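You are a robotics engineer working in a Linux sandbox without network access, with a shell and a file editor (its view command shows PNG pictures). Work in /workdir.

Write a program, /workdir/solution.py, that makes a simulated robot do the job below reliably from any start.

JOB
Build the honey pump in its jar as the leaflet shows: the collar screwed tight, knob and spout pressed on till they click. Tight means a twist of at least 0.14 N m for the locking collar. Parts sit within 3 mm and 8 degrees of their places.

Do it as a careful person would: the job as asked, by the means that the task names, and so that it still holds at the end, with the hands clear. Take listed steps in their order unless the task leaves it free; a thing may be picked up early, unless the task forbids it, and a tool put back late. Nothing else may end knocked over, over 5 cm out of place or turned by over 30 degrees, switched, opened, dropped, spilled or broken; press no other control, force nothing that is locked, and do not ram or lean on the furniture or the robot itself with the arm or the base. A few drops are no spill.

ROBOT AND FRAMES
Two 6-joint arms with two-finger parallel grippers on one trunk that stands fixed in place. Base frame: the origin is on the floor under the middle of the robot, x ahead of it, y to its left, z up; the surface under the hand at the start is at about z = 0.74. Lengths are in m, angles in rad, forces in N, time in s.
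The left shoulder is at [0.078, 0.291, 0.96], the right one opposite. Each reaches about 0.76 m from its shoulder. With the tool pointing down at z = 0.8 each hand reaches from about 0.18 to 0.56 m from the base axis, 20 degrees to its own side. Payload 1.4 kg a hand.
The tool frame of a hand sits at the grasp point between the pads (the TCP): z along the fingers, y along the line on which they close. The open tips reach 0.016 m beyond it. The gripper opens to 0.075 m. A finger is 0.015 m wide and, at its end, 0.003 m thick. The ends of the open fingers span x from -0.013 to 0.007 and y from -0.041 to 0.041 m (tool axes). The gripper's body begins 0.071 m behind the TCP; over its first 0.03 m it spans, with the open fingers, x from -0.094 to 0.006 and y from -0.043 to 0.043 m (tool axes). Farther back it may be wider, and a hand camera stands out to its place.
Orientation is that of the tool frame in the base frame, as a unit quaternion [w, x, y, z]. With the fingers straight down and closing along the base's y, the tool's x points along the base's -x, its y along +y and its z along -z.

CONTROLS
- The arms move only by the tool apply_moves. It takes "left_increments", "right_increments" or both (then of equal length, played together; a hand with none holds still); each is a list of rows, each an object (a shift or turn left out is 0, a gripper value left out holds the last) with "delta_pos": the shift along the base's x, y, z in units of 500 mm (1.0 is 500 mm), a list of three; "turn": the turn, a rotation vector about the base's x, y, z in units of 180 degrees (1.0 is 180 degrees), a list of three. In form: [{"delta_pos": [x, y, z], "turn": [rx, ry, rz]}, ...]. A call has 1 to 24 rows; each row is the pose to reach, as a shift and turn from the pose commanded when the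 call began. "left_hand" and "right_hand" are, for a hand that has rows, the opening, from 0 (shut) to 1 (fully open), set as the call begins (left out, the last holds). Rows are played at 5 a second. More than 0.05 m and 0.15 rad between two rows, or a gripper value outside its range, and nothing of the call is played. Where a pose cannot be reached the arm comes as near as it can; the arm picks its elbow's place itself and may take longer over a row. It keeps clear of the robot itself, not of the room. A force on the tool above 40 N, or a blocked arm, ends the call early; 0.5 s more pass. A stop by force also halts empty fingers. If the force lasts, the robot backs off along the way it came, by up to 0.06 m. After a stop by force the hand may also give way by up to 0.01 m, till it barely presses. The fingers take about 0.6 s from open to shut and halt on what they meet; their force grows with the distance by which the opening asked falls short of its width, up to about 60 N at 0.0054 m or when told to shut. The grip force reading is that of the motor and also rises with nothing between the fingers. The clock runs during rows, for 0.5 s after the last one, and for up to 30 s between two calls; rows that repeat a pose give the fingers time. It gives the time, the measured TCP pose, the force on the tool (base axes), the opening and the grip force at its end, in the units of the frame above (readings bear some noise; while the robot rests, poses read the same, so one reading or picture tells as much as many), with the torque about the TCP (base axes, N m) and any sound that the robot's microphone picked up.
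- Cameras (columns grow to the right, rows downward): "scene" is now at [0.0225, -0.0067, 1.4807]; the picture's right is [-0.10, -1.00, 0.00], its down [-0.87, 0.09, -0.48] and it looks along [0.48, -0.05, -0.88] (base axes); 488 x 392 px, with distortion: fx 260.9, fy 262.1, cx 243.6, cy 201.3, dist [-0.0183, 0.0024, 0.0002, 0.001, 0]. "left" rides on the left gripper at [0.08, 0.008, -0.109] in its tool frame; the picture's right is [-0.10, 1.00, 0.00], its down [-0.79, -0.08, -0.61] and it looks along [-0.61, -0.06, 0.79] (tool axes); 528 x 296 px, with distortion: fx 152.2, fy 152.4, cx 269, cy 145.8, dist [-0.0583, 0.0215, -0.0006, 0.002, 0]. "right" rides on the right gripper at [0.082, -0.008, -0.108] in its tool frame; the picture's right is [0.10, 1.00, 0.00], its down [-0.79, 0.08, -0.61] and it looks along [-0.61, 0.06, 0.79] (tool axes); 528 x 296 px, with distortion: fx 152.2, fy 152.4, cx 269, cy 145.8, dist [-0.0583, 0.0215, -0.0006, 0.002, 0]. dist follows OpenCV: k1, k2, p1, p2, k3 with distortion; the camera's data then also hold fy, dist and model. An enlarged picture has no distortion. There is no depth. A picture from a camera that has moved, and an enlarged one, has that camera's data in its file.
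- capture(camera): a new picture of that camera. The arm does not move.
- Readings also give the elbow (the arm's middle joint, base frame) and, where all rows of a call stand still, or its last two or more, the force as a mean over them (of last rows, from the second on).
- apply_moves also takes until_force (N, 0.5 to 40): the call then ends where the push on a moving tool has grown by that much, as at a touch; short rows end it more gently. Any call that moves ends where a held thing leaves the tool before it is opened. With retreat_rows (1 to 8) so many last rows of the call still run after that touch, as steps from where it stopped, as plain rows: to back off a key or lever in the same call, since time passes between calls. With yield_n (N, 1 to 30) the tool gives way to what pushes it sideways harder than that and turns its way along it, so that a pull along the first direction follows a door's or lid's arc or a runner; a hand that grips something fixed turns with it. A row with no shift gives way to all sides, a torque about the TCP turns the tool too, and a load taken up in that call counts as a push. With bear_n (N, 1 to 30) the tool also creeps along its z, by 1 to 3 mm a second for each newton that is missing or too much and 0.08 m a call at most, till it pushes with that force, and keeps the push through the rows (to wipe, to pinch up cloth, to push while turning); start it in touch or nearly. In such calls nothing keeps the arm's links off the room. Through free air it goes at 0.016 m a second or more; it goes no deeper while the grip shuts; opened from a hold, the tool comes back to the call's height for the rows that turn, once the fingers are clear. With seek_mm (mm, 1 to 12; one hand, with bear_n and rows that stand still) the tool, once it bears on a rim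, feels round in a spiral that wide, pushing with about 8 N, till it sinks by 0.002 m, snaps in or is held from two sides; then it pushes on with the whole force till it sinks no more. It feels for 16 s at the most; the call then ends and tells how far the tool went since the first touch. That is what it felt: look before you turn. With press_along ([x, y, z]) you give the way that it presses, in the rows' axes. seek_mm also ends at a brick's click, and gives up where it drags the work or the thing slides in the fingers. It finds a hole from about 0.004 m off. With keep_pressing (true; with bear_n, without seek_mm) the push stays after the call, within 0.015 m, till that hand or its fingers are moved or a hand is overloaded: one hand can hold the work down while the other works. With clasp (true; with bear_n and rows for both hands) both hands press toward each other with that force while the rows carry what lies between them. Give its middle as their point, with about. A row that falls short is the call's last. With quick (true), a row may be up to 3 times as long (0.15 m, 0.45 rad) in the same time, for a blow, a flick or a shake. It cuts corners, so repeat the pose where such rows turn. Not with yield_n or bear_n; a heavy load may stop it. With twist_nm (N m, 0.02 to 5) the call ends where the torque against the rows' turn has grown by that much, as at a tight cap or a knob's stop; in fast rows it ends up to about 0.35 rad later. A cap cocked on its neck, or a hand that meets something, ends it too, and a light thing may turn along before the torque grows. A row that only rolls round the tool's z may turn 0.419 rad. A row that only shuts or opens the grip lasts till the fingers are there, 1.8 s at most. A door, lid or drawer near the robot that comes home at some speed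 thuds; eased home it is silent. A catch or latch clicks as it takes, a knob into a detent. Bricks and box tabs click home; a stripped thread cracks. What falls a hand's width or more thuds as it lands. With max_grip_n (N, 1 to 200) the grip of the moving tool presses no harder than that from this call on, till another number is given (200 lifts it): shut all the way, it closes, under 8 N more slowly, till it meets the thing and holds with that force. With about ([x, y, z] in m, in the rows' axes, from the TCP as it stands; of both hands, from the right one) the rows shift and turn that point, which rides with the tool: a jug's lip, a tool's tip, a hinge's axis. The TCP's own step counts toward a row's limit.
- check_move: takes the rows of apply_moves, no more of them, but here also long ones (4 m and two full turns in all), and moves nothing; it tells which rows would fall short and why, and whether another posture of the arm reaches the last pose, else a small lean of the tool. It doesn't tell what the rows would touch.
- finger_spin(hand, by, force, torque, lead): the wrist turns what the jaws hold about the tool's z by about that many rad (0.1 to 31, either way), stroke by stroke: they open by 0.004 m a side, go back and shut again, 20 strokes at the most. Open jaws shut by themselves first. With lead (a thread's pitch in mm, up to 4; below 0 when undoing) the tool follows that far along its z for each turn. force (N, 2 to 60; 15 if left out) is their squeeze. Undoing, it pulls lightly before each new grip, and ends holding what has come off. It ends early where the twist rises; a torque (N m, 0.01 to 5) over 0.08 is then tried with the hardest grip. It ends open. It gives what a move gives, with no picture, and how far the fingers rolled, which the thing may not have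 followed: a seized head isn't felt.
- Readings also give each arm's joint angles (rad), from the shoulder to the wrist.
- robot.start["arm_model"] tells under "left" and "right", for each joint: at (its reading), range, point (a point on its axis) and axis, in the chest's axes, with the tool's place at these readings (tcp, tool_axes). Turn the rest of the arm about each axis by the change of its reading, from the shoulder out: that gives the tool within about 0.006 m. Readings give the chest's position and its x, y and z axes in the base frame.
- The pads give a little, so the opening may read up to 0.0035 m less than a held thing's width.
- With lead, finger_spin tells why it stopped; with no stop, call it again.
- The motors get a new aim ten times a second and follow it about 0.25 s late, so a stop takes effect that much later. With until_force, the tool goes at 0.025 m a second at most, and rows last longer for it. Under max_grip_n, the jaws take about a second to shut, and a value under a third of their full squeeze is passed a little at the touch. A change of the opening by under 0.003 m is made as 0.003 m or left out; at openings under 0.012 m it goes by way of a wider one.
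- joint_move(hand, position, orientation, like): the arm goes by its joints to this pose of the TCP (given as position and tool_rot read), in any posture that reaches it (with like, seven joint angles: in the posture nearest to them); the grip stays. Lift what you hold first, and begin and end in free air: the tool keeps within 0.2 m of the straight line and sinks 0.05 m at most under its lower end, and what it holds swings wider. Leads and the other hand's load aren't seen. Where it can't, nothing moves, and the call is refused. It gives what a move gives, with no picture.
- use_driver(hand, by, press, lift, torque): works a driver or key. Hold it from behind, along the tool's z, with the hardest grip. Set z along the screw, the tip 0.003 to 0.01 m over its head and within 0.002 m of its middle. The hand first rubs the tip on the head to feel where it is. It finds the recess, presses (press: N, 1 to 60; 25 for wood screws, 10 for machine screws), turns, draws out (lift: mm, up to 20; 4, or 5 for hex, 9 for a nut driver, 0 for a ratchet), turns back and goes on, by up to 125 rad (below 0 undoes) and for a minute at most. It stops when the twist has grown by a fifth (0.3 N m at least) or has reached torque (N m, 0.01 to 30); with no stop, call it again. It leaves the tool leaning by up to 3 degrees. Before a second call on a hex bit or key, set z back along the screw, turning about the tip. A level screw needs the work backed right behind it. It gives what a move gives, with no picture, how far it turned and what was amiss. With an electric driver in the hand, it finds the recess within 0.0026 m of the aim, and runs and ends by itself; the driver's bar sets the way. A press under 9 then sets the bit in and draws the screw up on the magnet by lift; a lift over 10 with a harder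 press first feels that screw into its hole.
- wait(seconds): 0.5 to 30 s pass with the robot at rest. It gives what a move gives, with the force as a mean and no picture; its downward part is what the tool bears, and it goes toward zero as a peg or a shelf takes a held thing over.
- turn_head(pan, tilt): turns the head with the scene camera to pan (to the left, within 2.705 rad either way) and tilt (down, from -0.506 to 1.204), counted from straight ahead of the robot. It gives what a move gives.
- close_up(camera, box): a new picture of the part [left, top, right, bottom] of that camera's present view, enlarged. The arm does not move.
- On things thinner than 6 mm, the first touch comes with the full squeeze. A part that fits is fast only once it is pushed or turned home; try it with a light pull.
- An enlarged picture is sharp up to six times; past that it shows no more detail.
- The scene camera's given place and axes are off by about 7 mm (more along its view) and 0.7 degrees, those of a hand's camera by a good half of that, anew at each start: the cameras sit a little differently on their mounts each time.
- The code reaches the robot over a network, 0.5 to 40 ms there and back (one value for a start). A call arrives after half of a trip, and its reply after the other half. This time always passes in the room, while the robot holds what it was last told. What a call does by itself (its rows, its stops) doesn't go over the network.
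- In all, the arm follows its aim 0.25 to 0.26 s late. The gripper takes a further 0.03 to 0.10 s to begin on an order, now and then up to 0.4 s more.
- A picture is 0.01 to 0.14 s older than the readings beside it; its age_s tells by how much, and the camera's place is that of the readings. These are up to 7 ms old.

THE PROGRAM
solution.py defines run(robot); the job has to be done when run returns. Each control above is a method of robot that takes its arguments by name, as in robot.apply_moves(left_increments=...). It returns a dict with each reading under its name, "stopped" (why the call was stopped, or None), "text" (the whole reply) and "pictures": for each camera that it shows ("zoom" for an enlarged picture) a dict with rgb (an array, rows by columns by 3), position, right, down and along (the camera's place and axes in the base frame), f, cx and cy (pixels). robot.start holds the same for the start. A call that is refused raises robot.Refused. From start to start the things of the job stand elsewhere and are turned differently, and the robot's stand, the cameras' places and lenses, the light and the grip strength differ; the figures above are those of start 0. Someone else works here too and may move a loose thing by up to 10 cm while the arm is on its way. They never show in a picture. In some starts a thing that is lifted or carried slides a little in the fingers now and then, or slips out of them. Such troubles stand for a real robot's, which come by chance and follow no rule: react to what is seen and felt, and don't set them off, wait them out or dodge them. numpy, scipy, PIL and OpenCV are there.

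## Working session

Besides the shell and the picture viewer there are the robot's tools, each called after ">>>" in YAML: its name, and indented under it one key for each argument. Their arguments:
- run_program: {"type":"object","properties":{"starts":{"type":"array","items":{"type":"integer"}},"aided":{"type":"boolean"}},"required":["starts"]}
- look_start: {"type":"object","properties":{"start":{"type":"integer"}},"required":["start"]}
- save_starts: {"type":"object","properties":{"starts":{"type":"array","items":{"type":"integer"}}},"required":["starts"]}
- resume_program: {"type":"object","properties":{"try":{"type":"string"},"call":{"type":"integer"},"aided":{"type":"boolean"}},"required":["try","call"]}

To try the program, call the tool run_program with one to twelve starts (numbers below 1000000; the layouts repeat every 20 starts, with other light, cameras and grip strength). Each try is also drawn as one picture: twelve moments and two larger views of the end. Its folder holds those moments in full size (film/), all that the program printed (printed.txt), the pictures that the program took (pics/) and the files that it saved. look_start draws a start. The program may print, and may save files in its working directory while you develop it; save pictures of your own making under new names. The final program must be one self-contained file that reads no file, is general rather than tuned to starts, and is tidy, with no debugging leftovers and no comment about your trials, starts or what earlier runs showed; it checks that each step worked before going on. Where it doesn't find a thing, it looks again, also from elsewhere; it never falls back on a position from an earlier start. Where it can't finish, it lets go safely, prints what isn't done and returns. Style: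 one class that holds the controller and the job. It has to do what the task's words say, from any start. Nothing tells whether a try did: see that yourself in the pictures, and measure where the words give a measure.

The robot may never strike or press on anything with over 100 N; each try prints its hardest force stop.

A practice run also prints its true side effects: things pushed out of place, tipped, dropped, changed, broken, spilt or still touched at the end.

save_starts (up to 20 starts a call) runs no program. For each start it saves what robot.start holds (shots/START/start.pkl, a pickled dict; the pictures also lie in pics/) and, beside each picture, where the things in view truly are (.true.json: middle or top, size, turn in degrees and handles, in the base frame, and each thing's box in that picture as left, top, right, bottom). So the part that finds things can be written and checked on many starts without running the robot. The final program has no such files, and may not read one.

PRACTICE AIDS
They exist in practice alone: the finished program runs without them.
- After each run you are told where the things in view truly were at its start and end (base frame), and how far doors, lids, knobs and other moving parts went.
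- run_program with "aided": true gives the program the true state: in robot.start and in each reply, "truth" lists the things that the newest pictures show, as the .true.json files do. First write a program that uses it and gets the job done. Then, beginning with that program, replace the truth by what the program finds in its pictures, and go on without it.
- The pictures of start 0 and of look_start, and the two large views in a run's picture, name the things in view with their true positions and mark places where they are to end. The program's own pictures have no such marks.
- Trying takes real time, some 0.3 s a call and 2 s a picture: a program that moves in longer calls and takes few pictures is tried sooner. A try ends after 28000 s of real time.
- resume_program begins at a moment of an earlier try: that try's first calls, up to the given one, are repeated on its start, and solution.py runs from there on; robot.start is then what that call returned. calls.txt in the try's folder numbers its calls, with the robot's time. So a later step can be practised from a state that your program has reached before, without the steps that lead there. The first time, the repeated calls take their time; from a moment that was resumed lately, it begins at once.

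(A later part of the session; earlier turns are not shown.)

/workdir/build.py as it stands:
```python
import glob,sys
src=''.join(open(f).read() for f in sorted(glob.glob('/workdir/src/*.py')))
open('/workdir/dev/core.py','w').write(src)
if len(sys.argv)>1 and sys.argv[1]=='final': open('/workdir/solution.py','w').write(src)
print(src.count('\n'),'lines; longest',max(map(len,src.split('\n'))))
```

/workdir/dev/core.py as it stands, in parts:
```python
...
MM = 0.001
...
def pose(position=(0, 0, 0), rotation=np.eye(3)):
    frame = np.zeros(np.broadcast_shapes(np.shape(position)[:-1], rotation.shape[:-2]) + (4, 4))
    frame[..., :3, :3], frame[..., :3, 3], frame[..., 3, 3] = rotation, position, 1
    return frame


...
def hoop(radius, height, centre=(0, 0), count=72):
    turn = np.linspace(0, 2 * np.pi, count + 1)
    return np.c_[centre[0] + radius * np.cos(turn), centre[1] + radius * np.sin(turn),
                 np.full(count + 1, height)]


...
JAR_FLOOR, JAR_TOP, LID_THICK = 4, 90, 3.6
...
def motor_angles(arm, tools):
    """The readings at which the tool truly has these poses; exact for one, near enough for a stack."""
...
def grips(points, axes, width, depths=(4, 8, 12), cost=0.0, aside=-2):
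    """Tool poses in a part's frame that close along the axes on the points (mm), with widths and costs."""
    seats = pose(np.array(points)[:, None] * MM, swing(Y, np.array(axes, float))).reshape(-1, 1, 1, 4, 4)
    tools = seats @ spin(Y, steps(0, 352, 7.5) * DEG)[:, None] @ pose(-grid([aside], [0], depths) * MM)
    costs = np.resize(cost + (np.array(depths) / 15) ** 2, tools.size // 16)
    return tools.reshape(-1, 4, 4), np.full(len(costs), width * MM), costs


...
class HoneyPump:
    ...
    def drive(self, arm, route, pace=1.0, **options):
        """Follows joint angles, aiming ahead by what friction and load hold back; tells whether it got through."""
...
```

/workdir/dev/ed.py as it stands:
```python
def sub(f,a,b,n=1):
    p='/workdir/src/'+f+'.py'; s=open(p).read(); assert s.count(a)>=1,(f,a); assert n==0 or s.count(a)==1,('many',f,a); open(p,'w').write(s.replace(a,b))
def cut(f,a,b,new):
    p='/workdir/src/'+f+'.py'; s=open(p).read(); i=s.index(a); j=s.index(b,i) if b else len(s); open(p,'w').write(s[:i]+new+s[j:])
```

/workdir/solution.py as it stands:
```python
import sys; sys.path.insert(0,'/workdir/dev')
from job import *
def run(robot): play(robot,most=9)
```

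```bash
cd /workdir && cat src/d_wfind.py
```

```text
# ---------------------------------------------------------------- finding loose parts

SEARCH_AREA = grid(steps(-230, 230, 5), steps(-340, 330, 5), [0]) * MM
SEARCH_AREA = SEARCH_AREA[clearance(pose(SEARCH_AREA), beads([Z], 8), [thing("", KEEP_OUT), thing("", JAR)]) > 0]


def ground(points):
    """The height of the board or the table under points."""
    x, y = points[..., 0] / MM, points[..., 1] / MM
    return -BOARD_THICK * MM * ((np.abs(x - np.mean(BOARD_X)) > np.ptp(BOARD_X) / 2 - 2) | (np.abs(y) > BOARD_Y[1] - 2))


def on_pump(frame):
    """Whether a part in this pose is in the jar or over it."""
    return (np.abs(frame[..., :2, 3]) < (44 * MM, 70 * MM)).all(-1)


def headroom(form, frames):
    """How far a shape in these poses is above the board, and how far above the table beside it."""
    points = np.vstack([form.edges[form.edges[:, 6] == 0, :3], form.corners])
    points = carry(frames.astype(np.float32), points[thinned(len(points), 173)]).astype(np.float32)
    floor = ground(points)
    return np.array([np.where(side, points[..., 2] - floor, 1).min(-1) for side in (floor == 0, floor < 0)])


def leveller(part, frames):
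    """The turns that bring a part from these poses to the nearest way in which it lies on a flat top."""
    up = frames[..., 2, :3]
    if part.round:
        nearest = part.ups[np.abs(np.arccos(up[..., 2:].clip(-1, 1)) - np.arccos(part.ups[:, 2])).argmin(-1)]
        nearest = nearest * Z + unit(up * (1, 1, 0)) * nearest[..., :1]
    else:
        nearest = part.ups[(up @ part.ups.T).argmax(-1)]
    return pose(part.shape.middle, swing(up, nearest)) @ pose(-part.shape.middle)


def steadiness(part, frames):
    """1 for poses in which a part lies flat or leans across the board's edge, 0 for those in which it can't rest."""
    room = np.abs(headroom(part.shape, frames))
    lean = length(rotvec(leveller(part, frames)[..., :3, :3]))
    return 1 / (1 + np.minimum(room.max(0) / (3 * MM), lean / (5 * DEG) + room.min(0) / (3 * MM)) ** 2)


def lay_flat(part, frames):
    frames = frames @ inverse(leveller(part, frames))
    frames[..., 2, 3] -= headroom(part.shape, frames).min(0)
    return frames


def sketches(form, count=40):
    """A shape's visible outline, thinned out, from each of many sides."""
    if not hasattr(form, "sides"):
        height, turn = np.linspace(-0.995, 0.995, 200), 2.39996 * np.arange(200)
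        form.sides = np.c_[np.sqrt(1 - height ** 2)[:, None] * np.c_[np.cos(turn), np.sin(turn)], height]
        form.sketches = []
        for eye in form.middle + 0.45 * form.sides:
            points, tangents = contour(form, eye)
            seen = np.flatnonzero(~hidden(eye, points, [thing("", form)]))
            form.sketches.append(np.c_[points, tangents][seen[np.linspace(0, len(seen) - 1, count).astype(int)]])
        form.sketches = np.array(form.sketches, np.float32)
    return form.sides, form.sketches


def tints(view):
    """Where the picture is red, where yellow and where neither of these nor green."""
    red, green, blue = np.moveaxis(cv2.GaussianBlur(view.rgb, (0, 0), 1).astype(np.float32) + 8, 2, 0)
    masks = {"red": (red > 1.9 * green) & (red > 1.9 * blue), "yellow": (green > 1.6 * blue) & (red > 0.9 * green)}
    masks["plain"] = ~(masks["red"] | masks["yellow"] | (green > 1.15 * np.maximum(red, blue)))
    masks["red"] |= (cv2.dilate(np.uint8(masks["red"]), np.ones((25, 25))) > 0) & (red + green + blue < 150)
    return masks


def clues(view):
    """What a view shows beyond the things that are known: its other edges, and which pixels those things cover."""
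    back = inverse(placed(view.chain))
    covered, explained = np.zeros((2, *view.size[::-1]), np.uint8)
    scale = view.focal[0] * MM / length(back[:3, 3])
    for item in view.things:
        _, pixels, normals = outline(view, item, view.things)
        for pixel, along in zip(pixels, normals[:, ::-1] * (3.5, -3.5) * scale):
            cv2.line(explained, *np.int32([pixel - along, pixel + along]).tolist(), 1, 3)
        for piece in item.shape.solids if item.name not in ("board", "table", "room") else ():
            corners = carry(back @ placed(item.chain), piece.corners)
            hull = cv2.convexHull(np.int32(project(view, corners[corners[:, 2] > 0.03]).clip(-3000, 3000)))
            if hull is not None and (piece.reach > 12 * MM or item.name != "stands"):
                for mask in [covered] if item.name == "jar" else [covered, explained]:
                    cv2.fillConvexPoly(mask, hull, 1)
    return Record(view=view, back=back, scale=scale, distances=edge_distances(view, explained > 0), tints=tints(view),
                  covered=cv2.erode(covered, np.ones((3, 3))) > 0)


def evidence(clue, tint, tolerance):
    """Eight maps of how much an outline pixel speaks for a part of this tint."""
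    blur = max(tolerance * clue.scale, 1.0)
    close = 1 / (1 + (clue.distances / np.float32(blur)) ** 2)
    tinted = cv2.dilate(np.uint8(clue.tints[tint]), np.ones((2 * int(blur) + 3,) * 2)) > 0
    worth = np.where(tinted, close - 0.5 * close.mean(0) + (-0.2 if tint == "plain" else 0.1), -0.25)
    return worth * ~clue.covered


def weigh(form, frames, clue, maps):
    """How much a view speaks for each of these poses of a shape."""
    frames = (clue.back @ frames).astype(np.float32)
    middles = carry(frames, form.middle)
    off = np.abs(project(clue.view, middles) - clue.view.size / 2) - clue.view.size / 2
    seen = np.flatnonzero(off.max(1) < form.reach / MM * clue.scale / 2)
    sides, library = sketches(form)
    sketch = library[(-(middles[seen, None] @ frames[seen, :3, :3])[:, 0] @ sides.T).argmax(1)]
    turned = frames[seen, :3, :3].swapaxes(1, 2)
    local, tangents = sketch[..., :3] @ turned + frames[seen, None, :3, 3], sketch[..., 3:] @ turned
    along = tangents[..., :2] - local[..., :2] * (tangents[..., 2:] / local[..., 2:])
    scores = np.zeros(len(frames))
    scores[seen] = look_up(maps, project(clue.view, local), along[..., ::-1] * np.float32((1, -1))).mean(1)
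    return scores


def busy_places(found, tint, area):
    """The places on the board and around it at which nearly all views show something of this tint."""
    places = area + np.outer(ground(area) + 10 * MM, Z)
    votes = np.zeros((2, len(places)))
    for clue in found:
        size = 2 * int(12 * clue.scale) + 1
        marks = (clue.distances.min(0) < 1) & (cv2.dilate(np.uint8(clue.tints[tint]), np.ones((3, 3))) > 0)
        busy = cv2.blur(np.float32(marks), (size, size)) * size > 0.8
        states = np.broadcast_to(np.where(clue.covered, 0, 2 - busy), (8,) + busy.shape)
        state = look_up(states, project(clue.view, carry(clue.back, places)), places)
        votes += state == 1, state == 2
    return places[votes[0] > 3 * votes[1]]


def likely_poses(part, found, chance, area=SEARCH_AREA):
    """A few poses of a part that the views speak for, bred from random ones on the ground."""
    places, form, count = busy_places(found, part.tint, area), part.shape, part.tries
    if not len(places):
        return []
    places = chance.choice(places, count) + chance.normal(0, 3 * MM, (count, 3))
    at_edge = np.ptp(ground(places[:, None] + hoop(form.reach, 0, count=8)), axis=1) > 0
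    leans = chance.normal(0, 0.35, (count, 3)) * np.outer(chance.random(count) < 0.05 + 0.5 * at_edge, (1, 1, 0))
    frames = (pose(places, rot(leans)) @ spin(Z, chance.uniform(0, 2 * np.pi, count))
              @ pose(rotation=swing(chance.choice(part.ups, count), Z))
              @ chance.choice(part.symmetries, count) @ pose(-form.middle))
    frames[:, 2, 3] -= headroom(form, frames).min(0)
    for tolerance in 3 + form.reach / 0.025, 4, 3.2, 2.5, 2, 1.5, 1.2:
        scores = sum(weigh(form, frames, clue, evidence(clue, part.tint, tolerance)) for clue in found)
        order = np.argsort(-scores)[:2000]
        frames = frames[order]
        frames = frames[np.argsort(-scores[order] * (tolerance + steadiness(part, frames)))]
        kinds = np.c_[carry(frames, form.middle)[:, :2] / 0.01, frames[:, :3, 2] / 0.4, frames[:, :3, 1] / 0.4]
        kinds = kinds[:, :5 if part.round else 8].round()
        best = frames[np.sort(np.unique(kinds, axis=0, return_index=True)[1])[:int(12 * tolerance ** 2)]]
        spread = 0.5 * tolerance * MM * np.array([1, 1, 1] + [2 / form.reach] * 2 + [(2 + 9 * part.round) / form.reach])
        changes = chance.normal(0, spread * chance.uniform(0.3, 1.5, (4000, 1)))
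        frames = twisted(np.resize(best, (4000, 4, 4)) @ pose(form.middle), changes) @ pose(-form.middle)
        frames[:2000] = lay_flat(part, frames[:2000])
        frames[2000:3600, 2, 3] -= headroom(form, frames[2000:3600]).min(0)
        frames[-len(best):] = best
    return list(best[:4])


def fit_part(part, link, views, slacks=(1.5 * MM, 0.8 * MM, 0)):
    """Fits a loose part to the views; one that lies nearly flat is taken to lie flat."""
    def hold():
        if "ball" in part.name:
            link.pose = pose(link.pose[:3, 3])
        flat = lay_flat(part, link.pose)
        if length(twist(flat, link.pose) / np.repeat([4 * MM, 0.2 * MM / part.shape.reach + 6 * DEG], 3)) < 1:
            link.pose = flat
    return fit(views, [link], slacks, [part.name], hold)


def showing(views, part, *chain):
    """The same views, with a part taken to be at the end of this chain, or with none, left out."""
    added = [thing(part.name, part.shape, *chain)] if chain else []
    return [Record(**{**vars(view), "things": [item for item in view.things if item.name != part.name] + added})
            for view in views]


def knob_likeness(view, frame):
    """How well red fills the knob's outline and ends there; seen from below, it has to show its dark hole."""
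    camera, corners = placed(view.chain), carry(frame, SHAPES["knob"].corners)
    middle = carry(frame, SHAPES["knob"].middle)
    rim = corners[cv2.convexHull(np.float32(project(view, carry(inverse(camera), corners))), returnPoints=False)[:, 0]]
    rim = rim[~hidden(camera[:3, 3], rim, view.things, start=50 * MM)]
    if not len(rim):
        return 0.0
    red, green, _ = np.moveaxis(colours(view, middle + np.multiply.outer((0.88, 1.12), rim - middle)), 2, 0)
    inside, outside = red > 1.5 * green
    hole, face = colours(view, carry(frame, np.array([hoop(2.5, 0), hoop(12, 0)]) * MM))[..., 0].mean(1)
    holeless = unit(camera[:3, 3] - middle) @ frame[:3, 2] < -0.3 and hole > 0.75 * face
    return (inside & ~outside).mean() * (0.2 if holeless else 1)


def support(part, frame, clue):
    """How much a view speaks for a pose of a part."""
    score = weigh(part.shape, frame[None], clue, evidence(clue, part.tint, 1.2))[0]
    if score > 0 and "ball" in part.name:
        red, _, blue = colours(clue.view, frame[None, :3, 3])[0]
        return score * (red > 0.65 * blue)
    return score * knob_likeness(clue.view, frame) ** 2 if score > 0 and part.name == "knob" else score


def best_fit(part, frames, found):
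    """The best fitting node for a part from these poses on, and how much views from several places speak for it."""
    best = -1.0, None
    if part.name == "knob" and len(frames):
        frames = [*frames, lay_flat(part, pose(carry(frames[0], part.shape.middle)))]
    for frame in frames:
        link = node(frame, 3 * MM, 5 * DEG)
        fit_part(part, link, showing([clue.view for clue in found], part, link))
        places = {}
        for clue in found:
            places.setdefault(id(clue.view.chain[0]), []).append(support(part, link.pose, clue))
        scores = np.sort([max(each, key=abs) for each in places.values()])
        score = (scores.sum() - 0.5 * scores[-1]) * (0.6 + 0.4 * steadiness(part, link.pose))
        astray = length((SEARCH_AREA - carry(link.pose, part.shape.middle))[:, :2]).min() > 8 * MM
        if not astray and not on_pump(pose(carry(link.pose, part.shape.corners))).any():
            best = max(best, (score, link), key=lambda item: item[0])
    return best
```

```bash
cd /workdir && ./lg 060_start122 1105 1215 175; grep -h "plan spout\|grasp 25.0\|grasp 10.6" runs/05[4-9]*/log.txt runs/060*/log.txt | cut -c1-110 | grep -c plan
```

```text
[1105] measure spout slip [-0.4 -0.6 -0.5 -0.2 -1.7 -0.9] at [-99.9 -48.7 53.1] [52.8 17.4] agree [0.67 0.73]
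[1110] set_down True [-162.6 -35.8 16.5] [-22.7 131.9 -101.3] (np.float64(inf),)
[1116] confirm spout right 0.26 agree 0.58 42.3/0 [0.2 0.3 2.7 -0.2 -0.1 -0.3]
[1116] plan spout right [6.67 1.46] w 25.0 tilt 30 head 110 at [-162. -38.2 15.6] [-23.2 132. -101.1] 6s
[1121] confirm spout right 0.24 agree 0.64 42.1/0 [-0.1 0. -0.1 -0. -0.2 -0.]
[1123] line_up 1 [2.9 -0.2 1.9] -> [-2. -1. -0.3]
[1125] line_up 1 [-2.2 -0.9 0.9] -> [-0.6 -0.6 0.9]
[1127] grasp 25.0 -> [24.4 23.7] 55N
[1128] !! ['stopped in row 6 (right hand): the held thing left the tool; the commanded pose is now the measured one'] 
[1129] TROUBLE install_spout RuntimeError('the spout slipped out of the fingers') send < drive < glide < lift < bring < install
[1157] survey 8 spou 0.48 35.2/0
[1161] confirm spout right 0.21 agree 0.57 34.9/0 [-0.3 -0.1 0.4 0. -0.1 -0.]
[1161] plan spout right [11.04 4.35] w 25.0 tilt 38 head 108 at [-164.5 -18.9 15.6] [-21.5 133. -101.9] 7s
[1166] confirm spout right 0.20 agree 0.56 34.8/0 [-0.1 0. -0. 0. -0. -0.]
[1168] line_up 1 [3.8 -1.4 -0.3] -> [-1. -1.5 1.4]
[1170] line_up 1 [-2.2 -1.1 0.3] -> [-0.7 0.7 0.5]
[1172] grasp 25.0 -> [24.4 23.3] 54N
[1177] measure spout slip [0.7 0.2 1.8 -0.2 -0.6 0.6] at [-162.3 -17.5 55.2] [16.4 -53.1] agree [0.71 0.7]
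[1181] put spout right tilt 67 head 90 17.0 cost 5.0
[1190] measure spout slip [0.1 -0. -0.6 0.3 1.8 -1.] at [0.2 -26.4 150.8] [-1.2 2.] agree [0.67 0.64 0.57] host [-0.3 -0.6 4.3] [0. -0.1 -1.5]
[1193] line_up 2 [-1.7 0.1 -3.] -> [-0.2 0.8 -0.4]
[1199] measure spout slip [0.3 0.1 -0.5 -0.4 1.4 -0.2] at [-0.4 -27.5 129.] [-0. 1.1] agree [0.64 0.68 0.6] host [-0.4 -0.4 4.3] [-0. -0.1 -1.6]
[1200] line_up 1 [0.9 -1.4 0.] -> [0.7 -0. -2.1]
[1206] measure spout slip [0.2 -0.2 -0.1 -0. 0.2 0.2] at [-0.5 -26.4 126.6] [0.2 0.3] agree [0.62 0.66 0.58] host [-0.6 -0.4 4.3] [-0. -0.1 -1.8]
[1208] !! ['the right tool went since the first touch: [0.0002, 0.0002, -0.0115]', 'stopped in row 2 (right hand): it sank and bears again, or is held from two sides; the comm
[1210] in, offset [2.1 -0.5 -14.2] helpers 1
[1211] glide 9 [1.6 0.1 3.6] F [-1.8, -1.5, 9.3] [0.11, 0.13, -0.03]
[1212] glide 12 [1.1 0.5 3.7] F [-1.6, -2.7, 11.8] [0.14, 0.12, -0.04]
[1213] glide 15 [0.5 1.6 4.3] F [1.7, -1.9, 15.1] [0.16, 0.15, 0.04]
[1214] !! ['stopped in row 2 (right hand): the arm was blocked (hand on something outside); the commanded pose is now the measured one'] 
[1215] glide 0.0 [1.2 1. 3.3] F [-1.9, 0.2, -0.3] [0.02, 0.0, 0.05]
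50
```

```bash
cd /workdir && for r in 059_start104:690 059_start111:371 060_start101:554 060_start122:439 054_start62:260; do d=${r%:*}; n=${r#*:}; echo "== $r"; ./lg $d $((n-12)) $((n+35)) 170 | grep -v "line_up" | head -12; done
```

```text
== 059_start104:690
[679] grasp 42.3 -> [42.9 42.1] 51N
[684] measure collar slip [-0.2 -0.9 1.4 -0.2 0.9 0.4] at [113.3 -111.4 26.4] [26.4 0.6] agree [0.83 0.82]
[688] put collar right tilt 61 head 45 14.0 cost 1.0
[689] !! ['stopped in row 7 (right hand): the held thing left the tool; the commanded pose is now the measured one'] 
[690] TROUBLE install_collar RuntimeError('the collar slipped out of the fingers') send < drive < follow < travel < put < install
[719] survey 8 coll 1.15 97.9/-25 | ring 1.84 0.7/0 | knob 1.90 0.7/0 | spou 0.17 2.1/0
[723] confirm collar right 0.34 agree 0.51 97.9/-25 [0.2 0.1 -0. -0. 0. 0.7]
[723] plan collar right [1.66 0.72] w 42.3 tilt 38 head -10 at [87.1 -200.7 0.] [-0. -0. 1.] 0s
== 059_start111:371
[360] grasp 48.8 -> [49.9 49.4] 54N
[365] measure lid slip [-0.9 0.2 -0.6 0.2 -0.2 -0.1] at [35.7 -176.6 44.6] [-0.2 0.3] agree [0.77 0.77]
[369] put lid right tilt 22 head 2 20.0 cost 2.1
[370] !! ['heard: thud', 'stopped in row 9 (right hand): the held thing left the tool; the commanded pose is now the measured one'] 
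[371] TROUBLE install_lid RuntimeError('the lid slipped out of the fingers') send < drive < follow < travel < put < install
[400] survey 8 lid 0.66 139.7/0 | coll 0.41 2.0/1 | ring 1.61 0.5/0 | knob 1.39 1.0/-5 | spou 0.27 2.7/0
[404] confirm lid right 0.25 agree 0.69 139.7/0 [0. 0.4 -0. 0. -0. -0.2]
[404] plan lid right [5.31 1.35] w 48.8 tilt 45 head -0 at [167.5 -217. -14.] [0. -0. -0.3] 0s
== 060_start101:554
[543] grasp 42.3 -> [42.7 41.9] 51N
[548] measure collar slip [-0.6 0.4 -0.3 -0.4 -0.5 0.3] at [-114.2 -247.1 46.5] [-0.2 0.5] agree [0.87 0.85]
[552] put collar right tilt 37 head 29 14.0 cost 1.0
[553] !! ['stopped in row 7 (right hand): the held thing left the tool; the commanded pose is now the measured one'] 
[554] TROUBLE install_collar RuntimeError('the collar slipped out of the fingers') send < drive < follow < travel < put < install
[583] survey 8 coll 0.33 64.7/29 | ring 1.59 1.3/0 | knob 1.38 0.5/-8 | spou 0.54 3.1/0
[587] confirm collar right 0.43 agree 0.78 64.7/30 [1.5 -0.9 -1.8 0.7 1.1 170.2]
[587] plan collar right [1.67 0.67] w 42.3 tilt 25 head -3 at [-75. -204.3 11.4] [0.21 0.45 0.87] 0s
== 060_start122:439
[428] grasp 22.0 -> [21.1 20.7] 17N
[433] measure spring slip [-0.8 -1.3 3.5 -1.8 1. 1.1] at [-94.5 161.2 43.1] [1.6 -1.6] agree [0.54 0.]
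[437] put spring left tilt 54 head -32 30.0 cost 0.8
[438] !! ['stopped in row 7 (left hand): the held thing left the tool; the commanded pose is now the measured one'] 
[439] TROUBLE install_spring RuntimeError('the spring slipped out of the fingers') send < drive < follow < travel < put < install
[467] survey 8 spri 0.29 258.2/-0 | plun 0.60 1.6/0 | lid 0.77 0.4/0 | coll 0.53 1.2/0 | ring 1.23 0.7/0 | knob 1.39 0.5/-9 | spou 0.70 1.8/0
[471] confirm spring left 0.26 agree 0.49 261.8/-0 [-0.2 -0.4 4.8 -0.1 -0. -91.4]
[471] plan spring left [2.73 1.16] w 22.0 tilt 25 head -90 at [-96.8 137.1 11.] [-0.41 -0.91 0.] 1s
== 054_start62:260
[250] grasp 9.7 -> 9.0 60N
[254] measure plunger slip [0.5 -0.4 -0.3 -0.4 -2.6 0.3] at [-160.5 249.9 47.3] [-1.6 -1.7] agree [0.71 0.76]
[258] put plunger left tilt 42 head -30 35.0 cost 0.8
[259] !! ['heard: thud', 'stopped in row 11 (left hand): the held thing left the tool; the commanded pose is now the measured one'] 
[260] TROUBLE install_plunger RuntimeError('the plunger slipped out of the fingers') send < drive < follow < travel < put < install
[269] watch plunger 0.15 nowhere [0.19 0.11]
[289] survey plun 0.55 93.9/95 | lid 0.81 1.1/0 | coll 0.63 0.8/0 | ring 1.46 1.3/0 | knob 1.51 0.8/-8 | spou 0.77 2.4/0
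[292] confirm plunger left 0.19 agree 0.55 94.0/95 [0.2 -0.1 -0.1 0.4 0.1 112.]
[292] plan plunger left [9.39 1.46] w 9.7 tilt 43 head -46 at [-74.3 153.8 12.4] [-0.65 0.76 -0.09] 11s
```

```bash
cd /workdir && awk 'length>120{print FILENAME":"FNR": "$0}' src/*.py; cat src/d_vision.py; python3 -m pyflakes dev/core.py 2>&1 | head
```

```text
src/f_grips.py:91:                  grips(grid([0], [0], (30, 44)), [Y], 9.7, (8, 12), 0.3), grips([(0, 0, 6.5)], [Y], 22.5, (8, 12), 0.3)),
src/g_control.py:144:         """The robot's aim drifts off the one that is reckoned here; a share of what the arm missed is put down to that."""
src/k_handle.py:42:             self.drive(arm, [motor_angles(arm, pose(spot * MM) @ tool) for spot in (*hoop(4, -2, count=8), -2 * Z)], 0.1)


# ---------------------------------------------------------------- seeing
# A node is a pose that a fit may change; a thing is a shape at the end of a chain of nodes.

def node(frame, shift=None, turn=None):
    """A pose, with its uncertainty along and about its own axes (none: it is held fixed)."""
    made = Record(pose=frame.copy(), prior=frame.copy(), weight=None)
    if shift is not None:
        made.weight = np.diag(1 / np.r_[np.ones(3) * shift, np.ones(3) * turn] ** 2)
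    return made


def placed(chain):
    frame = np.eye(4)
    for link in chain:
        frame = frame @ link.pose
    return frame


def thing(name, form, *chain, margin=0.0):
    return Record(name=name, shape=form, chain=chain, margin=margin)


def told_camera(picture):
    axes = np.c_[picture["right"], picture["down"], picture["along"]]
    return pose(picture["position"], Rotation.from_matrix(axes).as_matrix())


def zoom_box(lens, point, radius):
    """The box of a camera's picture that holds a ball, which is given in the camera's frame."""
    size = np.array(lens["rgb"].shape[1::-1])
    depth = max(point[2], 0.05)
    slope = np.clip(point[:2] / depth, -1.8, 1.8)
    bulge = np.polyval([lens["dist"][1], lens["dist"][0], 1], slope @ slope) if "dist" in lens else 1
    half = size * np.clip(lens["f"] * radius * length(point) / depth ** 2 / size[1], 1 / 12, 1 / 2)
    middle = np.clip(lens["f"] * bulge * slope + (lens["cx"], lens["cy"]), half, size - half)
    return np.r_[middle - half, middle + half].round().astype(int).tolist()


def make_view(picture):
    rgb = np.ascontiguousarray(picture["rgb"])
    focal = np.array([picture["f"], picture.get("fy", picture["f"])])
    centre = np.array([picture["cx"], picture["cy"]]) - 0.5
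    if picture.get("dist") is not None:
        lens = np.array([[focal[0], 0, centre[0]], [0, focal[1], centre[1]], [0, 0, 1]])
        maps = cv2.initUndistortRectifyMap(lens, np.array(picture["dist"], float), None, lens,
                                           rgb.shape[1::-1], cv2.CV_32FC1)
        rgb = cv2.remap(rgb, *maps, cv2.INTER_CUBIC, borderMode=cv2.BORDER_REPLICATE)
    smooth = cv2.GaussianBlur(rgb.astype(np.float32), (0, 0), 0.6)
    across, down = (cv2.Scharr(smooth, -1, *way, scale=1 / 32) for way in ((1, 0), (0, 1)))
    tensor = np.dstack([(across * across).mean(2), (across * down).mean(2), (down * down).mean(2)])
    tensor /= (cv2.GaussianBlur(smooth.mean(2), (0, 0), 1.5)[..., None] + 25) / 150
    grain = np.sqrt(np.percentile(tensor[..., 0] + tensor[..., 2], 30))
    told = told_camera(picture)
    return Record(rgb=rgb, focal=focal, centre=centre, size=np.array(rgb.shape[1::-1]), tensor=tensor,
                  faint=max(1.5, 2.5 * grain), told=told, chain=(node(told),), things=[])


def project(view, points):
    """Pixels of points that are given in the camera's own frame."""
    return points[..., :2] / np.maximum(points[..., 2:], 1e-4) * view.focal + view.centre


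def span(planes, eye, rays, margin):
    """Where rays from the eye enter and leave a convex solid, in parts of their length."""
    rate = rays @ planes[:, :3].T
    cut = -(planes[:, :3] @ eye + planes[:, 3] + margin) / np.where(np.abs(rate) < 1e-12, 1e-12, rate)
    return np.where(rate < -1e-12, cut, -np.inf).max(1), np.where(rate < -1e-12, np.inf, cut).min(1)


def hidden(eye, points, things, margin=0.3 * MM, start=0.0):
    """Which points the things hide from the eye; the first stretch of each ray may be left out."""
    blocked = np.zeros(len(points), bool)
    for other in (other for other in things if other.shape.opaque):
        back = inverse(placed(other.chain))
        origin = carry(back, eye)
        rays = carry(back, points) - origin
        lengths = (rays * rays).sum(1)
        for piece in other.shape.solids:
            way = piece.middle - origin
            near = np.flatnonzero(~blocked & (way @ way - (rays @ way) ** 2 / lengths < piece.reach ** 2))
            if len(near):
                enter, leave = span(piece.planes, origin, rays[near], margin)
                enter, leave = np.maximum(enter, start / np.sqrt(lengths[near])), np.minimum(leave, 1)
                hit = enter < leave
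                for hole in piece.holes:
                    first, last = span(hole, origin, rays[near], -margin)
                    hit &= (first > enter) | (last < leave)
                blocked[near[hit]] = True
    return blocked


def contour(form, eye):
    """The points and tangents of a shape's outline, seen from a point in its own frame."""
    points, tangents, radii = form.edges[:, :3], form.edges[:, 3:6], form.edges[:, 6:]
    toward = eye - points
    toward -= tangents * (toward * tangents).sum(1, keepdims=True)
    lean = np.minimum(radii / length(toward)[:, None], 1)
    toward = unit(toward)
    middle = points + radii * lean * toward
    aside = radii * np.sqrt(1 - lean ** 2) * np.cross(tangents, toward)
    round_ones = radii[:, 0] > 0
    return np.vstack([middle + aside, (middle - aside)[round_ones]]), np.vstack([tangents, tangents[round_ones]])


def outline(view, item, others):
    """The visible outline of a thing: points in the world, their pixels and normals."""
    camera, frame = placed(view.chain), placed(item.chain)
    points, tangents = contour(item.shape, carry(inverse(frame), camera[:3, 3]))
    points, tangents = carry(frame, points), tangents @ frame[:3, :3].T @ camera[:3, :3]
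    local = carry(inverse(camera), points)
    pixels = project(view, local)
    along = tangents[:, :2] - local[:, :2] * tangents[:, 2:] / np.maximum(local[:, 2:], 1e-4)
    keep = np.flatnonzero((local[:, 2] > 0.02) & (pixels > 3).all(1) & (pixels < view.size - 4).all(1)
                          & (length(along) > 0.25))
    keep = keep[~hidden(camera[:3, 3], points[keep], others, start=50 * MM)]
    return points[keep], pixels[keep], unit(along[keep, ::-1] * (1, -1))


def edge_marks(view, pixels, normals, reach):
    """Along each normal: the places (pixels) and worths (0 to 1) of the picture's edges."""
    steps = np.arange(-reach - 1, reach + 2, dtype=np.float32)
    grid = (pixels[:, None] + steps[:, None] * normals[:, None]).astype(np.float32)
    side = (normals[:, None, ::-1] * (1.3, -1.3)).astype(np.float32)
    tensor = sum(cv2.remap(view.tensor, grid + k * side, None, cv2.INTER_LINEAR) for k in (-1, 0, 1)) / 3
    nx, ny = normals[:, :1], normals[:, 1:]
    power = np.maximum(tensor[..., 0] * nx * nx + 2 * tensor[..., 1] * nx * ny + tensor[..., 2] * ny * ny, 0)
    aligned = power / (tensor[..., 0] + tensor[..., 2] + 1e-6)
    level = np.sqrt(power)
    before, here, after = level[:, :-2], level[:, 1:-1], level[:, 2:]
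    worth = np.clip(1 - view.faint / (here + 1e-6), 0, 1) * np.clip(4 * aligned[:, 1:-1] - 2.6, 0, 1)
    worth *= (here >= before) & (here > after)
    places = steps[1:-1] + np.clip((before - after) / (2 * (before - 2 * here + after) - 1e-6), -0.5, 0.5)
    best = np.argsort(-worth / (1 + np.abs(places) / reach), axis=1)[:, :6]
    return np.take_along_axis(places, best, 1), np.take_along_axis(worth, best, 1)


def gather(views, free, slack, names):
    """For every outline point: how the free nodes move it, and the edges that lie near it."""
    rows = []
    for view in views:
        camera = placed(view.chain)
        for item in view.things:
            moved = [(link, chain[:k + 1], sign) for chain, sign in ((item.chain, 1), (view.chain, -1))
                     for k, link in enumerate(chain) if id(link) in free
                     and not any(link is other for other in (view.chain if sign > 0 else item.chain))]
            if not moved or not len(item.shape.edges) or (names and item.name not in names):
                continue
            points, pixels, normals = outline(view, item, view.things)
            if len(points) < 4:
                continue
            local = carry(inverse(camera), points)
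            scaled = normals * view.focal / local[:, 2:]
            pull = np.c_[scaled, -(scaled * local[:, :2]).sum(1) / local[:, 2]] @ camera[:3, :3].T
            slopes = np.zeros((len(points), 6 * len(free)))
            for link, chain, sign in moved:
                frame = placed(chain)
                way = sign * pull @ frame[:3, :3]
                column = 6 * free[id(link)]
                slopes[:, column:column + 6] = np.c_[way, np.cross(carry(inverse(frame), points), way)]
            spread = np.clip(slack * view.focal[0] / local[:, 2], 0.8, 14)
            places, worths = edge_marks(view, pixels, normals, int(2 * spread.max()) + 3)
            rows.append((slopes, places, worths, spread, np.full(len(points), min(1, 60 / len(points)) ** 0.5)))
    return [np.concatenate(column) for column in zip(*rows)]


def fit(views, nodes, slacks=(2 * MM, 0.7 * MM, 0), names=None, hold=None):
    """Moves the nodes till the outlines lie on the pictures' edges; gives the information matrix."""
    free = {id(link): k for k, link in enumerate(nodes)}
    prior = np.zeros((6 * len(nodes),) * 2)
    for k, link in enumerate(nodes):
        prior[6 * k:6 * k + 6, 6 * k:6 * k + 6] = link.weight
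    information = prior
    for slack in slacks:
        found = gather(views, free, slack, names)
        if not found:
            break
        slopes, places, worths, spread, share = found
        home = np.concatenate([twist(link.pose, link.prior) for link in nodes])
        step = np.zeros(len(home))
        for narrowing in (1, 1, 0.8, 0.8, 0.6, 0.6, 0.5, 0.5):
            width = np.maximum(spread * narrowing, 0.8)
            belief = worths * np.exp(-0.5 * ((places - (slopes @ step)[:, None]) / width[:, None]) ** 2)
            total = belief.sum(1)
            weights = share * total / (total + 0.15) / (1.5 * width) ** 2
            information = prior + (slopes.T * weights) @ slopes
            aim = (belief * places).sum(1) / (total + 1e-9)
            step = np.linalg.solve(information, prior @ home + slopes.T @ (weights * aim))
        for k, link in enumerate(nodes):
            link.pose = twisted(link.pose, step[6 * k:6 * k + 6])
        if hold:
            hold()
    return information - prior


def agreement(views, name, tolerance=1.2):
    """The part of a thing's visible outline that lies on edges, and the number of its points."""
    hits = []
    for view in views:
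        for item in view.things:
            if item.name == name:
                _, pixels, normals = outline(view, item, view.things)
                if len(pixels):
                    places, worths = edge_marks(view, pixels, normals, 3)
                    hits.append((np.minimum(2 * worths, 1) * np.exp(-0.5 * (places / tolerance) ** 2)).max(1))
    hits = np.concatenate(hits + [[]])
    return (hits.mean() if len(hits) else 0.0), len(hits)


def edge_distances(view, ignored=False):
    """For each of eight directions, every pixel's distance to the nearest edge that faces it."""
    xx, xy, yy = np.moveaxis(view.tensor, 2, 0)
    level, facing = np.sqrt(xx + yy), 0.5 * np.arctan2(2 * xy, xx - yy)
    columns, rows = np.meshgrid(*[np.arange(n, dtype=np.float32) for n in view.size])
    ridge = (level > 1.8 * view.faint) > ignored
    for sign in (-1, 1):
        ridge &= level >= cv2.remap(level, columns + sign * np.cos(facing), rows + sign * np.sin(facing),
                                    cv2.INTER_LINEAR)
    return np.array([cv2.distanceTransform((~ridge | (np.cos(2 * facing - k * np.pi / 4) < 0.77)).astype(np.uint8),
                                           cv2.DIST_L2, 3) for k in range(8)])


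def look_up(maps, pixels, normals):
    """The values of eight maps, one for each direction, at outline pixels (0 outside of the picture)."""
    bins = np.round(np.arctan2(normals[..., 1], normals[..., 0]) * (8 / np.pi)).astype(int) % 8
    size = maps.shape[:0:-1]
    spots = np.clip(pixels + 0.5, -1, size).astype(int)
    inside = (spots.min(-1) > 0) & (spots[..., 0] < size[0]) & (spots[..., 1] < size[1])
    return inside * maps[bins, inside * spots[..., 1], inside * spots[..., 0]]


def try_motions(view, motions, tolerance, names=None, most=120):
    """Scores motions of the named things, given in the world, by how their outlines meet edges."""
    found = [outline(view, item, view.things) for item in view.things
             if len(item.shape.edges) and (not names or item.name in names)]
    found = [[column[thinned(len(column), most)] for column in columns] for columns in found]
    points, _, normals = map(np.concatenate, zip(*found))
    motions = inverse(placed(view.chain)) @ motions
    local = points @ motions[:, :3, :3].transpose(0, 2, 1) + motions[:, None, :3, 3]
    closeness = 1 / (1 + (edge_distances(view) / tolerance) ** 2)
    return look_up(closeness, project(view, local), normals).sum(1) / (len(points) + 1)


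def clearance(frames, balls, things, enough=30 * MM):
    """For each frame: the least gap between the beads that it carries and the things, or some gap well below zero."""
    stack, middle = frames.reshape(-1, 4, 4), (balls[:, :3].min(0) + balls[:, :3].max(0)) / 2
    middles, reach = carry(stack, middle), (length(balls[:, :3] - middle) + balls[:, 3]).max()
    gaps = np.full(len(stack), enough)
    for item in things:
        back, radii = inverse(placed(item.chain)), balls[:, 3] + item.margin
        beyond = box_distance(item.shape, carry(back, middles)) - reach - item.margin
        near = np.flatnonzero((beyond < gaps) & (gaps > -10 * MM))
        points = carry(back @ stack[near], balls[:, :3])
        rows, columns = np.nonzero(box_distance(item.shape, points) - radii < gaps[near, None])
        points, rows, radii = points[rows, columns], near[rows], radii[columns]
        for piece in item.shape.solids if len(rows) else ():
            outside = box_distance(piece, points)
            close = outside - radii < gaps[rows]
            spots = np.c_[points[close], np.ones(close.sum())]
            gap = np.maximum((piece.planes @ spots.T).max(0), outside[close])
            for hole in piece.holes:
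                gap = np.maximum(gap, -(hole @ spots.T).max(0))
            np.minimum.at(gaps, rows[close], gap - radii[close])
    return gaps.reshape(frames.shape[:-2])


def box_distance(form, points):
    """How far points are outside of the box that holds a shape or a solid."""
    x, y, z = (np.abs(points[..., k] - form.middle[k]) - form.half[k] for k in range(3))
    return np.maximum(np.maximum(x, y), z)


def colours(view, points):
    """The picture's colours at points in the world (black outside of it)."""
    pixels = project(view, carry(inverse(placed(view.chain)), points.reshape(-1, 3))).astype(np.float32)
    return cv2.remap(view.rgb, pixels.reshape(len(points), -1, 2), None, cv2.INTER_LINEAR).reshape(points.shape)


def board_guesses(view):
    """Poses of the kit, in the frame of the view, at which the board covers the most blue."""
    cell, height = 5 * MM, TABLE_HEIGHT + BOARD_THICK * MM
    xs, ys = steps(-0.1, 1.1, cell), steps(-0.8, 0.8, cell)
    red, green, blue = colours(view, grid(xs, ys, [height]).reshape(len(xs), len(ys), 3)).astype(np.float32).T
    bluish = (((blue - red) > 0.12 * (red + green + blue + 30)) & (blue > green)).T.astype(np.float32) - 0.25
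    offsets = grid(steps(-0.34, 0.34, cell), steps(-0.34, 0.34, cell), [0])
    found = []
    for yaw in steps(-45, 45, 3) * DEG:
        x, y, _ = (offsets @ rot(yaw * Z)).T / MM
        inside = (x > BOARD_X[0]) & (x < BOARD_X[1]) & (y > BOARD_Y[0]) & (y < BOARD_Y[1])
        cover = cv2.filter2D(bluish, -1, inside.reshape(137, 137).astype(np.float32) / inside.sum())
        row, column = np.unravel_index(cover.argmax(), cover.shape)
        found.append((cover.max(), pose((xs[row], ys[column], height), rot(yaw * Z))))
    return [frame for cover, frame in sorted(found, key=lambda item: -item[0])[:3] if cover > 0.1]


def lock_on(views, link, motions, slack):
    """Places a camera's node from afar: tries its motions, and refines the best few by the kit's edges."""
    start, best = link.pose, (-1.0, link.pose)
    scores = sum(try_motions(view, start @ inverse(start @ motions), 2.5, LANDMARKS) for view in views)
    for k in np.argsort(-scores)[:4]:
        link.pose = start @ motions[k]
        fit(views, [link], slack * np.array([1, 0.6, 0.35, 0.2, 0]), LANDMARKS)
        best = max(best, (kit_agreement(views), link.pose), key=lambda item: item[0])
    link.pose = best[1]
    return best[0]


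def kit_agreement(views):
    shares, counts = np.transpose([agreement(views, name) for name in LANDMARKS])
    return shares @ np.minimum(counts, 60) / max(np.minimum(counts, 60).sum(), 100)
python3.13: No module named pyflakes
```

```bash
cd /workdir/dev && export OMP_NUM_THREADS=1 OPENBLAS_NUM_THREADS=1 && cat > /tmp/e6.py <<'E'
import sys; sys.path.insert(0,'/workdir/dev')
from ed import sub, cut
sub('f_grips',"""(8, 12), 0.3), grips([(0, 0, 6.5)], [Y], 22.5, (8, 12), 0.3)),""","""(8, 12), 0.3),
                 grips([(0, 0, 6.5)], [Y], 22.5, (8, 12), 0.3)),""")
sub('g_control',"The robot's aim drifts off the one that is reckoned here; a share of what the arm missed is put down to that.","The robot's aim drifts off the one reckoned here; a share of what the arm missed is put down to that.")
sub('k_handle',"""            self.drive(arm, [motor_angles(arm, pose(spot * MM) @ tool) for spot in (*hoop(4, -2, count=8), -2 * Z)], 0.1)
""","""            rub = np.vstack([hoop(4, -2, count=8), -2 * Z]) * MM
            self.drive(arm, [motor_angles(arm, pose(spot) @ tool) for spot in rub], 0.1)
""")
E
python3 /tmp/e6.py && cd .. && python3 build.py && cat > dev/unused.py <<'E'
import ast,collections,re
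src=open('/workdir/dev/core.py').read(); t=ast.parse(src)
names=[n.name for n in ast.walk(t) if isinstance(n,ast.FunctionDef)]+[x.id for n in t.body if isinstance(n,ast.Assign) for y in n.targets for x in ast.walk(y) if isinstance(x,ast.Name)]
for n in names:
    if len(re.findall(r'\b'+n+r'\b',src))<2: print('unused',n)
for f in ast.walk(t):
    if isinstance(f,ast.FunctionDef):
        loads={x.id for x in ast.walk(f) if isinstance(x,ast.Name) and isinstance(x.ctx,ast.Load)}
        for v in {x.id for x in ast.walk(f) if isinstance(x,ast.Name) and isinstance(x.ctx,ast.Store)}|{a.arg for a in f.args.args}:
            if v not in loads and v not in('_','self'): print('local',f.name,v)
E
python3 dev/unused.py; cd dev; (timeout 560 python3 dummy.py 0 1 2 3 4 5 6 7 8 9 > /tmp/d1.out 2>&1 & timeout 560 python3 dummy.py 17 10 11 12 13 14 15 16 18 19 > /tmp/d2.out 2>&1; wait); cat /tmp/d1.out /tmp/d2.out | grep -c built; for L in $(seq 0 19); do grep -h "press lever\|TROUBLE" /tmp/dummy$L.txt | sed "s/^/$L/; s/  */ /g" | cut -c1-130; done
```

```text
2122 lines; longest 120
unused __init__
unused JAR_FLOOR
20
0 press lever 95 aim leeway 0.59 rows 6 [ 0.51 0.51 1.43 0.71 0.47 -0.68] [ 0.51 0.69 1.55 0.92 0.35 -0.68]
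0 press lever 149 aim leeway 0.69 rows 6 [ 0.23 0.57 1.82 0.25 1.13 -1.03] [ 0.23 0.73 1.92 0.42 0.82 -1.03]
1 press lever 82 aim leeway 0.41 rows 6 [ 0.43 0.81 0.92 0.89 0.06 -0.08] [ 0.43 1.01 1.04 1.1 0.04 -0.08]
1 press lever 139 aim leeway 0.53 rows 6 [ 0.08 0.98 1.05 0.91 1.18 -1.36] [ 0.08 1.17 1.15 0.98 0.83 -1.36]
2 press lever 110 aim leeway 0.55 rows 7 [-0.52 0.73 1.09 0.68 0.15 -0.21] [-0.52 0.94 1.23 0.96 0.12 -0.21]
2 press lever 205 aim leeway 0.57 rows 8 [ 0.27 0.86 1.73 -0.78 1.03 -0.21] [ 0.27 1.06 1.86 -0.38 0.94 -0.21]
3 press lever 20 aim leeway 0.44 rows 4 [ 0.59 0.49 1.37 1.02 -0.01 0.07] [ 0.59 0.64 1.48 1.07 -0.01 0.07]
3 press lever 167 aim leeway 0.39 rows 5 [0.04 0.6 2.02 0.46 1.05 1.65] [0.04 0.72 2.09 0.49 0.62 1.65]
4 press lever 51 aim leeway 0.43 rows 5 [ 0.4 0.63 1.17 0.94 -0.05 0.13] [ 0.4 0.81 1.29 1.08 -0.04 0.13]
4 press lever 167 aim leeway 0.57 rows 5 [-0.08 0.96 1.33 1. 1.05 1.41] [-0.08 1.11 1.4 0.94 0.62 1.41]
5 press lever 82 aim leeway 0.43 rows 6 [-0.42 0.76 1. 0.86 0.07 -0.14] [-0.42 0.96 1.12 1.08 0.06 -0.14]
5 press lever 178 aim leeway 0.58 rows 7 [ 0.34 0.99 1.24 0. 1.15 -0.61] [ 0.34 1.2 1.37 0.28 0.93 -0.61]
6 press lever 52 aim leeway 0.37 rows 5 [ 0.48 0.74 1. 1.01 0.03 -0.04] [ 0.48 0.92 1.12 1.14 0.02 -0.04]
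6 press lever 140 aim leeway 0.68 rows 5 [ 0.09 0.77 1.45 0.71 1.17 -1.33] [ 0.09 0.94 1.55 0.78 0.83 -1.33]
7 press lever 96 aim leeway 0.61 rows 6 [ 0.51 0.52 1.43 0.69 0.46 -0.68] [ 0.51 0.7 1.55 0.9 0.35 -0.68]
7 press lever 149 aim leeway 0.69 rows 6 [ 0.23 0.57 1.82 0.25 1.13 -1.03] [ 0.23 0.73 1.92 0.42 0.82 -1.03]
8 press lever 126 aim leeway 0.60 rows 5 [ 0.13 0.49 1.6 0.83 1.04 -1.32] [ 0.13 0.65 1.71 0.91 0.73 -1.32]
8 press lever 168 aim leeway 0.64 rows 5 [-0.09 0.79 1.65 0.86 1.04 1.39] [-0.09 0.93 1.72 0.79 0.62 1.4 ]
9 press lever 72 aim leeway 0.53 rows 5 [ 0.36 0.48 1.42 0.8 -0.29 0.56] [ 0.36 0.65 1.54 0.98 -0.23 0.55]
9 press lever 163 aim leeway 0.44 rows 5 [-0.17 0.96 1.22 1.18 0.9 1.3 ] [-0.17 1.12 1.3 1.07 0.5 1.3 ]
10 press lever 51 aim leeway 0.43 rows 5 [ 0.4 0.63 1.17 0.94 -0.05 0.13] [ 0.4 0.81 1.29 1.08 -0.04 0.13]
10 press lever 137 aim leeway 0.42 rows 5 [-0.02 0.83 1.32 1.04 1.18 -1.62] [-0.02 1. 1.41 1.02 0.83 -1.62]
11 press lever 113 aim leeway 0.55 rows 7 [-0.81 0.77 1.04 0.67 0. -0.03] [-0.81 0.98 1.18 0.96 0. -0.02]
11 press lever 168 aim leeway 0.64 rows 5 [-0.09 0.79 1.65 0.86 1.04 1.39] [-0.09 0.93 1.72 0.79 0.62 1.4 ]
12 press lever 82 aim leeway 0.47 rows 6 [ 0.54 0.71 1.09 0.83 0.13 -0.21] [ 0.54 0.9 1.21 1.04 0.1 -0.21]
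12 press lever 200 aim leeway 0.50 rows 7 [ 0.18 0.7 2.04 -0.89 1.11 -0.26] [ 0.18 0.88 2.15 -0.53 1.01 -0.26]
13 press lever 51 aim leeway 0.48 rows 5 [ 0.29 0.56 1.3 0.9 -0.01 0.03] [ 0.29 0.73 1.41 1.03 -0.01 0.03]
13 press lever 163 aim leeway 0.44 rows 5 [-0.17 0.96 1.22 1.18 0.9 1.3 ] [-0.17 1.12 1.3 1.07 0.5 1.3 ]
14 press lever 128 aim leeway 0.63 rows 7 [-0.22 0.71 1.23 0.66 -0.79 0.86] [-0.22 0.91 1.35 0.88 -0.58 0.86]
14 press lever 162 aim leeway 0.71 rows 8 [ 0.37 1. 1.08 0.33 1.05 -0.77] [ 0.37 1.22 1.21 0.59 0.8 -0.77]
15 press lever 109 aim leeway 0.55 rows 7 [-0.44 0.74 1.09 0.69 -0.22 0.27] [-0.44 0.94 1.22 0.96 -0.17 0.27]
15 press lever 154 aim leeway 0.69 rows 7 [ 0.28 0.95 1.15 0.45 1.1 -0.93] [ 0.28 1.16 1.27 0.65 0.82 -0.93]
16 press lever 51 aim leeway 0.43 rows 5 [ 0.4 0.63 1.17 0.94 -0.05 0.13] [ 0.4 0.81 1.29 1.08 -0.04 0.13]
16 press lever 137 aim leeway 0.42 rows 5 [-0.02 0.83 1.32 1.04 1.18 -1.62] [-0.02 1. 1.41 1.02 0.83 -1.62]
17 press lever 139 aim leeway 0.68 rows 8 [ 0.43 0.75 1.14 0.48 -0.11 0.13] [ 0.43 0.96 1.28 0.83 -0.09 0.12]
17 press lever 191 aim leeway 0.43 rows 7 [ 0.05 0.94 1.5 -0.47 1.24 -0.38] [ 0.05 1.15 1.62 -0.17 1.08 -0.38]
18 press lever 132 aim leeway 0.61 rows 6 [ 0.23 0.68 1.32 0.76 1.01 -1.13] [ 0.23 0.86 1.44 0.9 0.72 -1.13]
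18 press lever 166 aim leeway 0.40 rows 6 [0.03 0.9 1.44 0.75 1.05 1.64] [0.03 1.06 1.52 0.78 0.62 1.64]
19 press lever 152 aim leeway 0.27 rows 6 [0.4 0.85 1.14 1.01 0.79 1.77] [0.4 1.03 1.24 1.1 0.41 1.77]
19 press lever 123 aim leeway 0.34 rows 5 [0.38 0.83 1.24 1.01 0.53 1.7 ] [0.38 1. 1.34 1.06 0.22 1.7 ]
```

```bash
cd /workdir/dev && python3 - <<'E'
import sys; sys.path.insert(0,'/workdir/dev')
from ed import sub
sub('c_parts','JAR_FLOOR, JAR_TOP, LID_THICK = 4, 90, 3.6','JAR_TOP, LID_THICK = 90, 3.6')
E
cd .. && python3 build.py final && python3 -c "import ast;ast.parse(open('solution.py').read())" && cp solution.py old/final_a.py && grep -n "open(\|pickle\|import " solution.py
```

```text
2122 lines; longest 120
7:import contextlib
8:import itertools
9:import re
10:from types import SimpleNamespace as Record
12:import cv2
13:import numpy as np
14:from scipy.sparse.csgraph import dijkstra
15:from scipy.spatial import ConvexHull
16:from scipy.spatial.transform import Rotation
```

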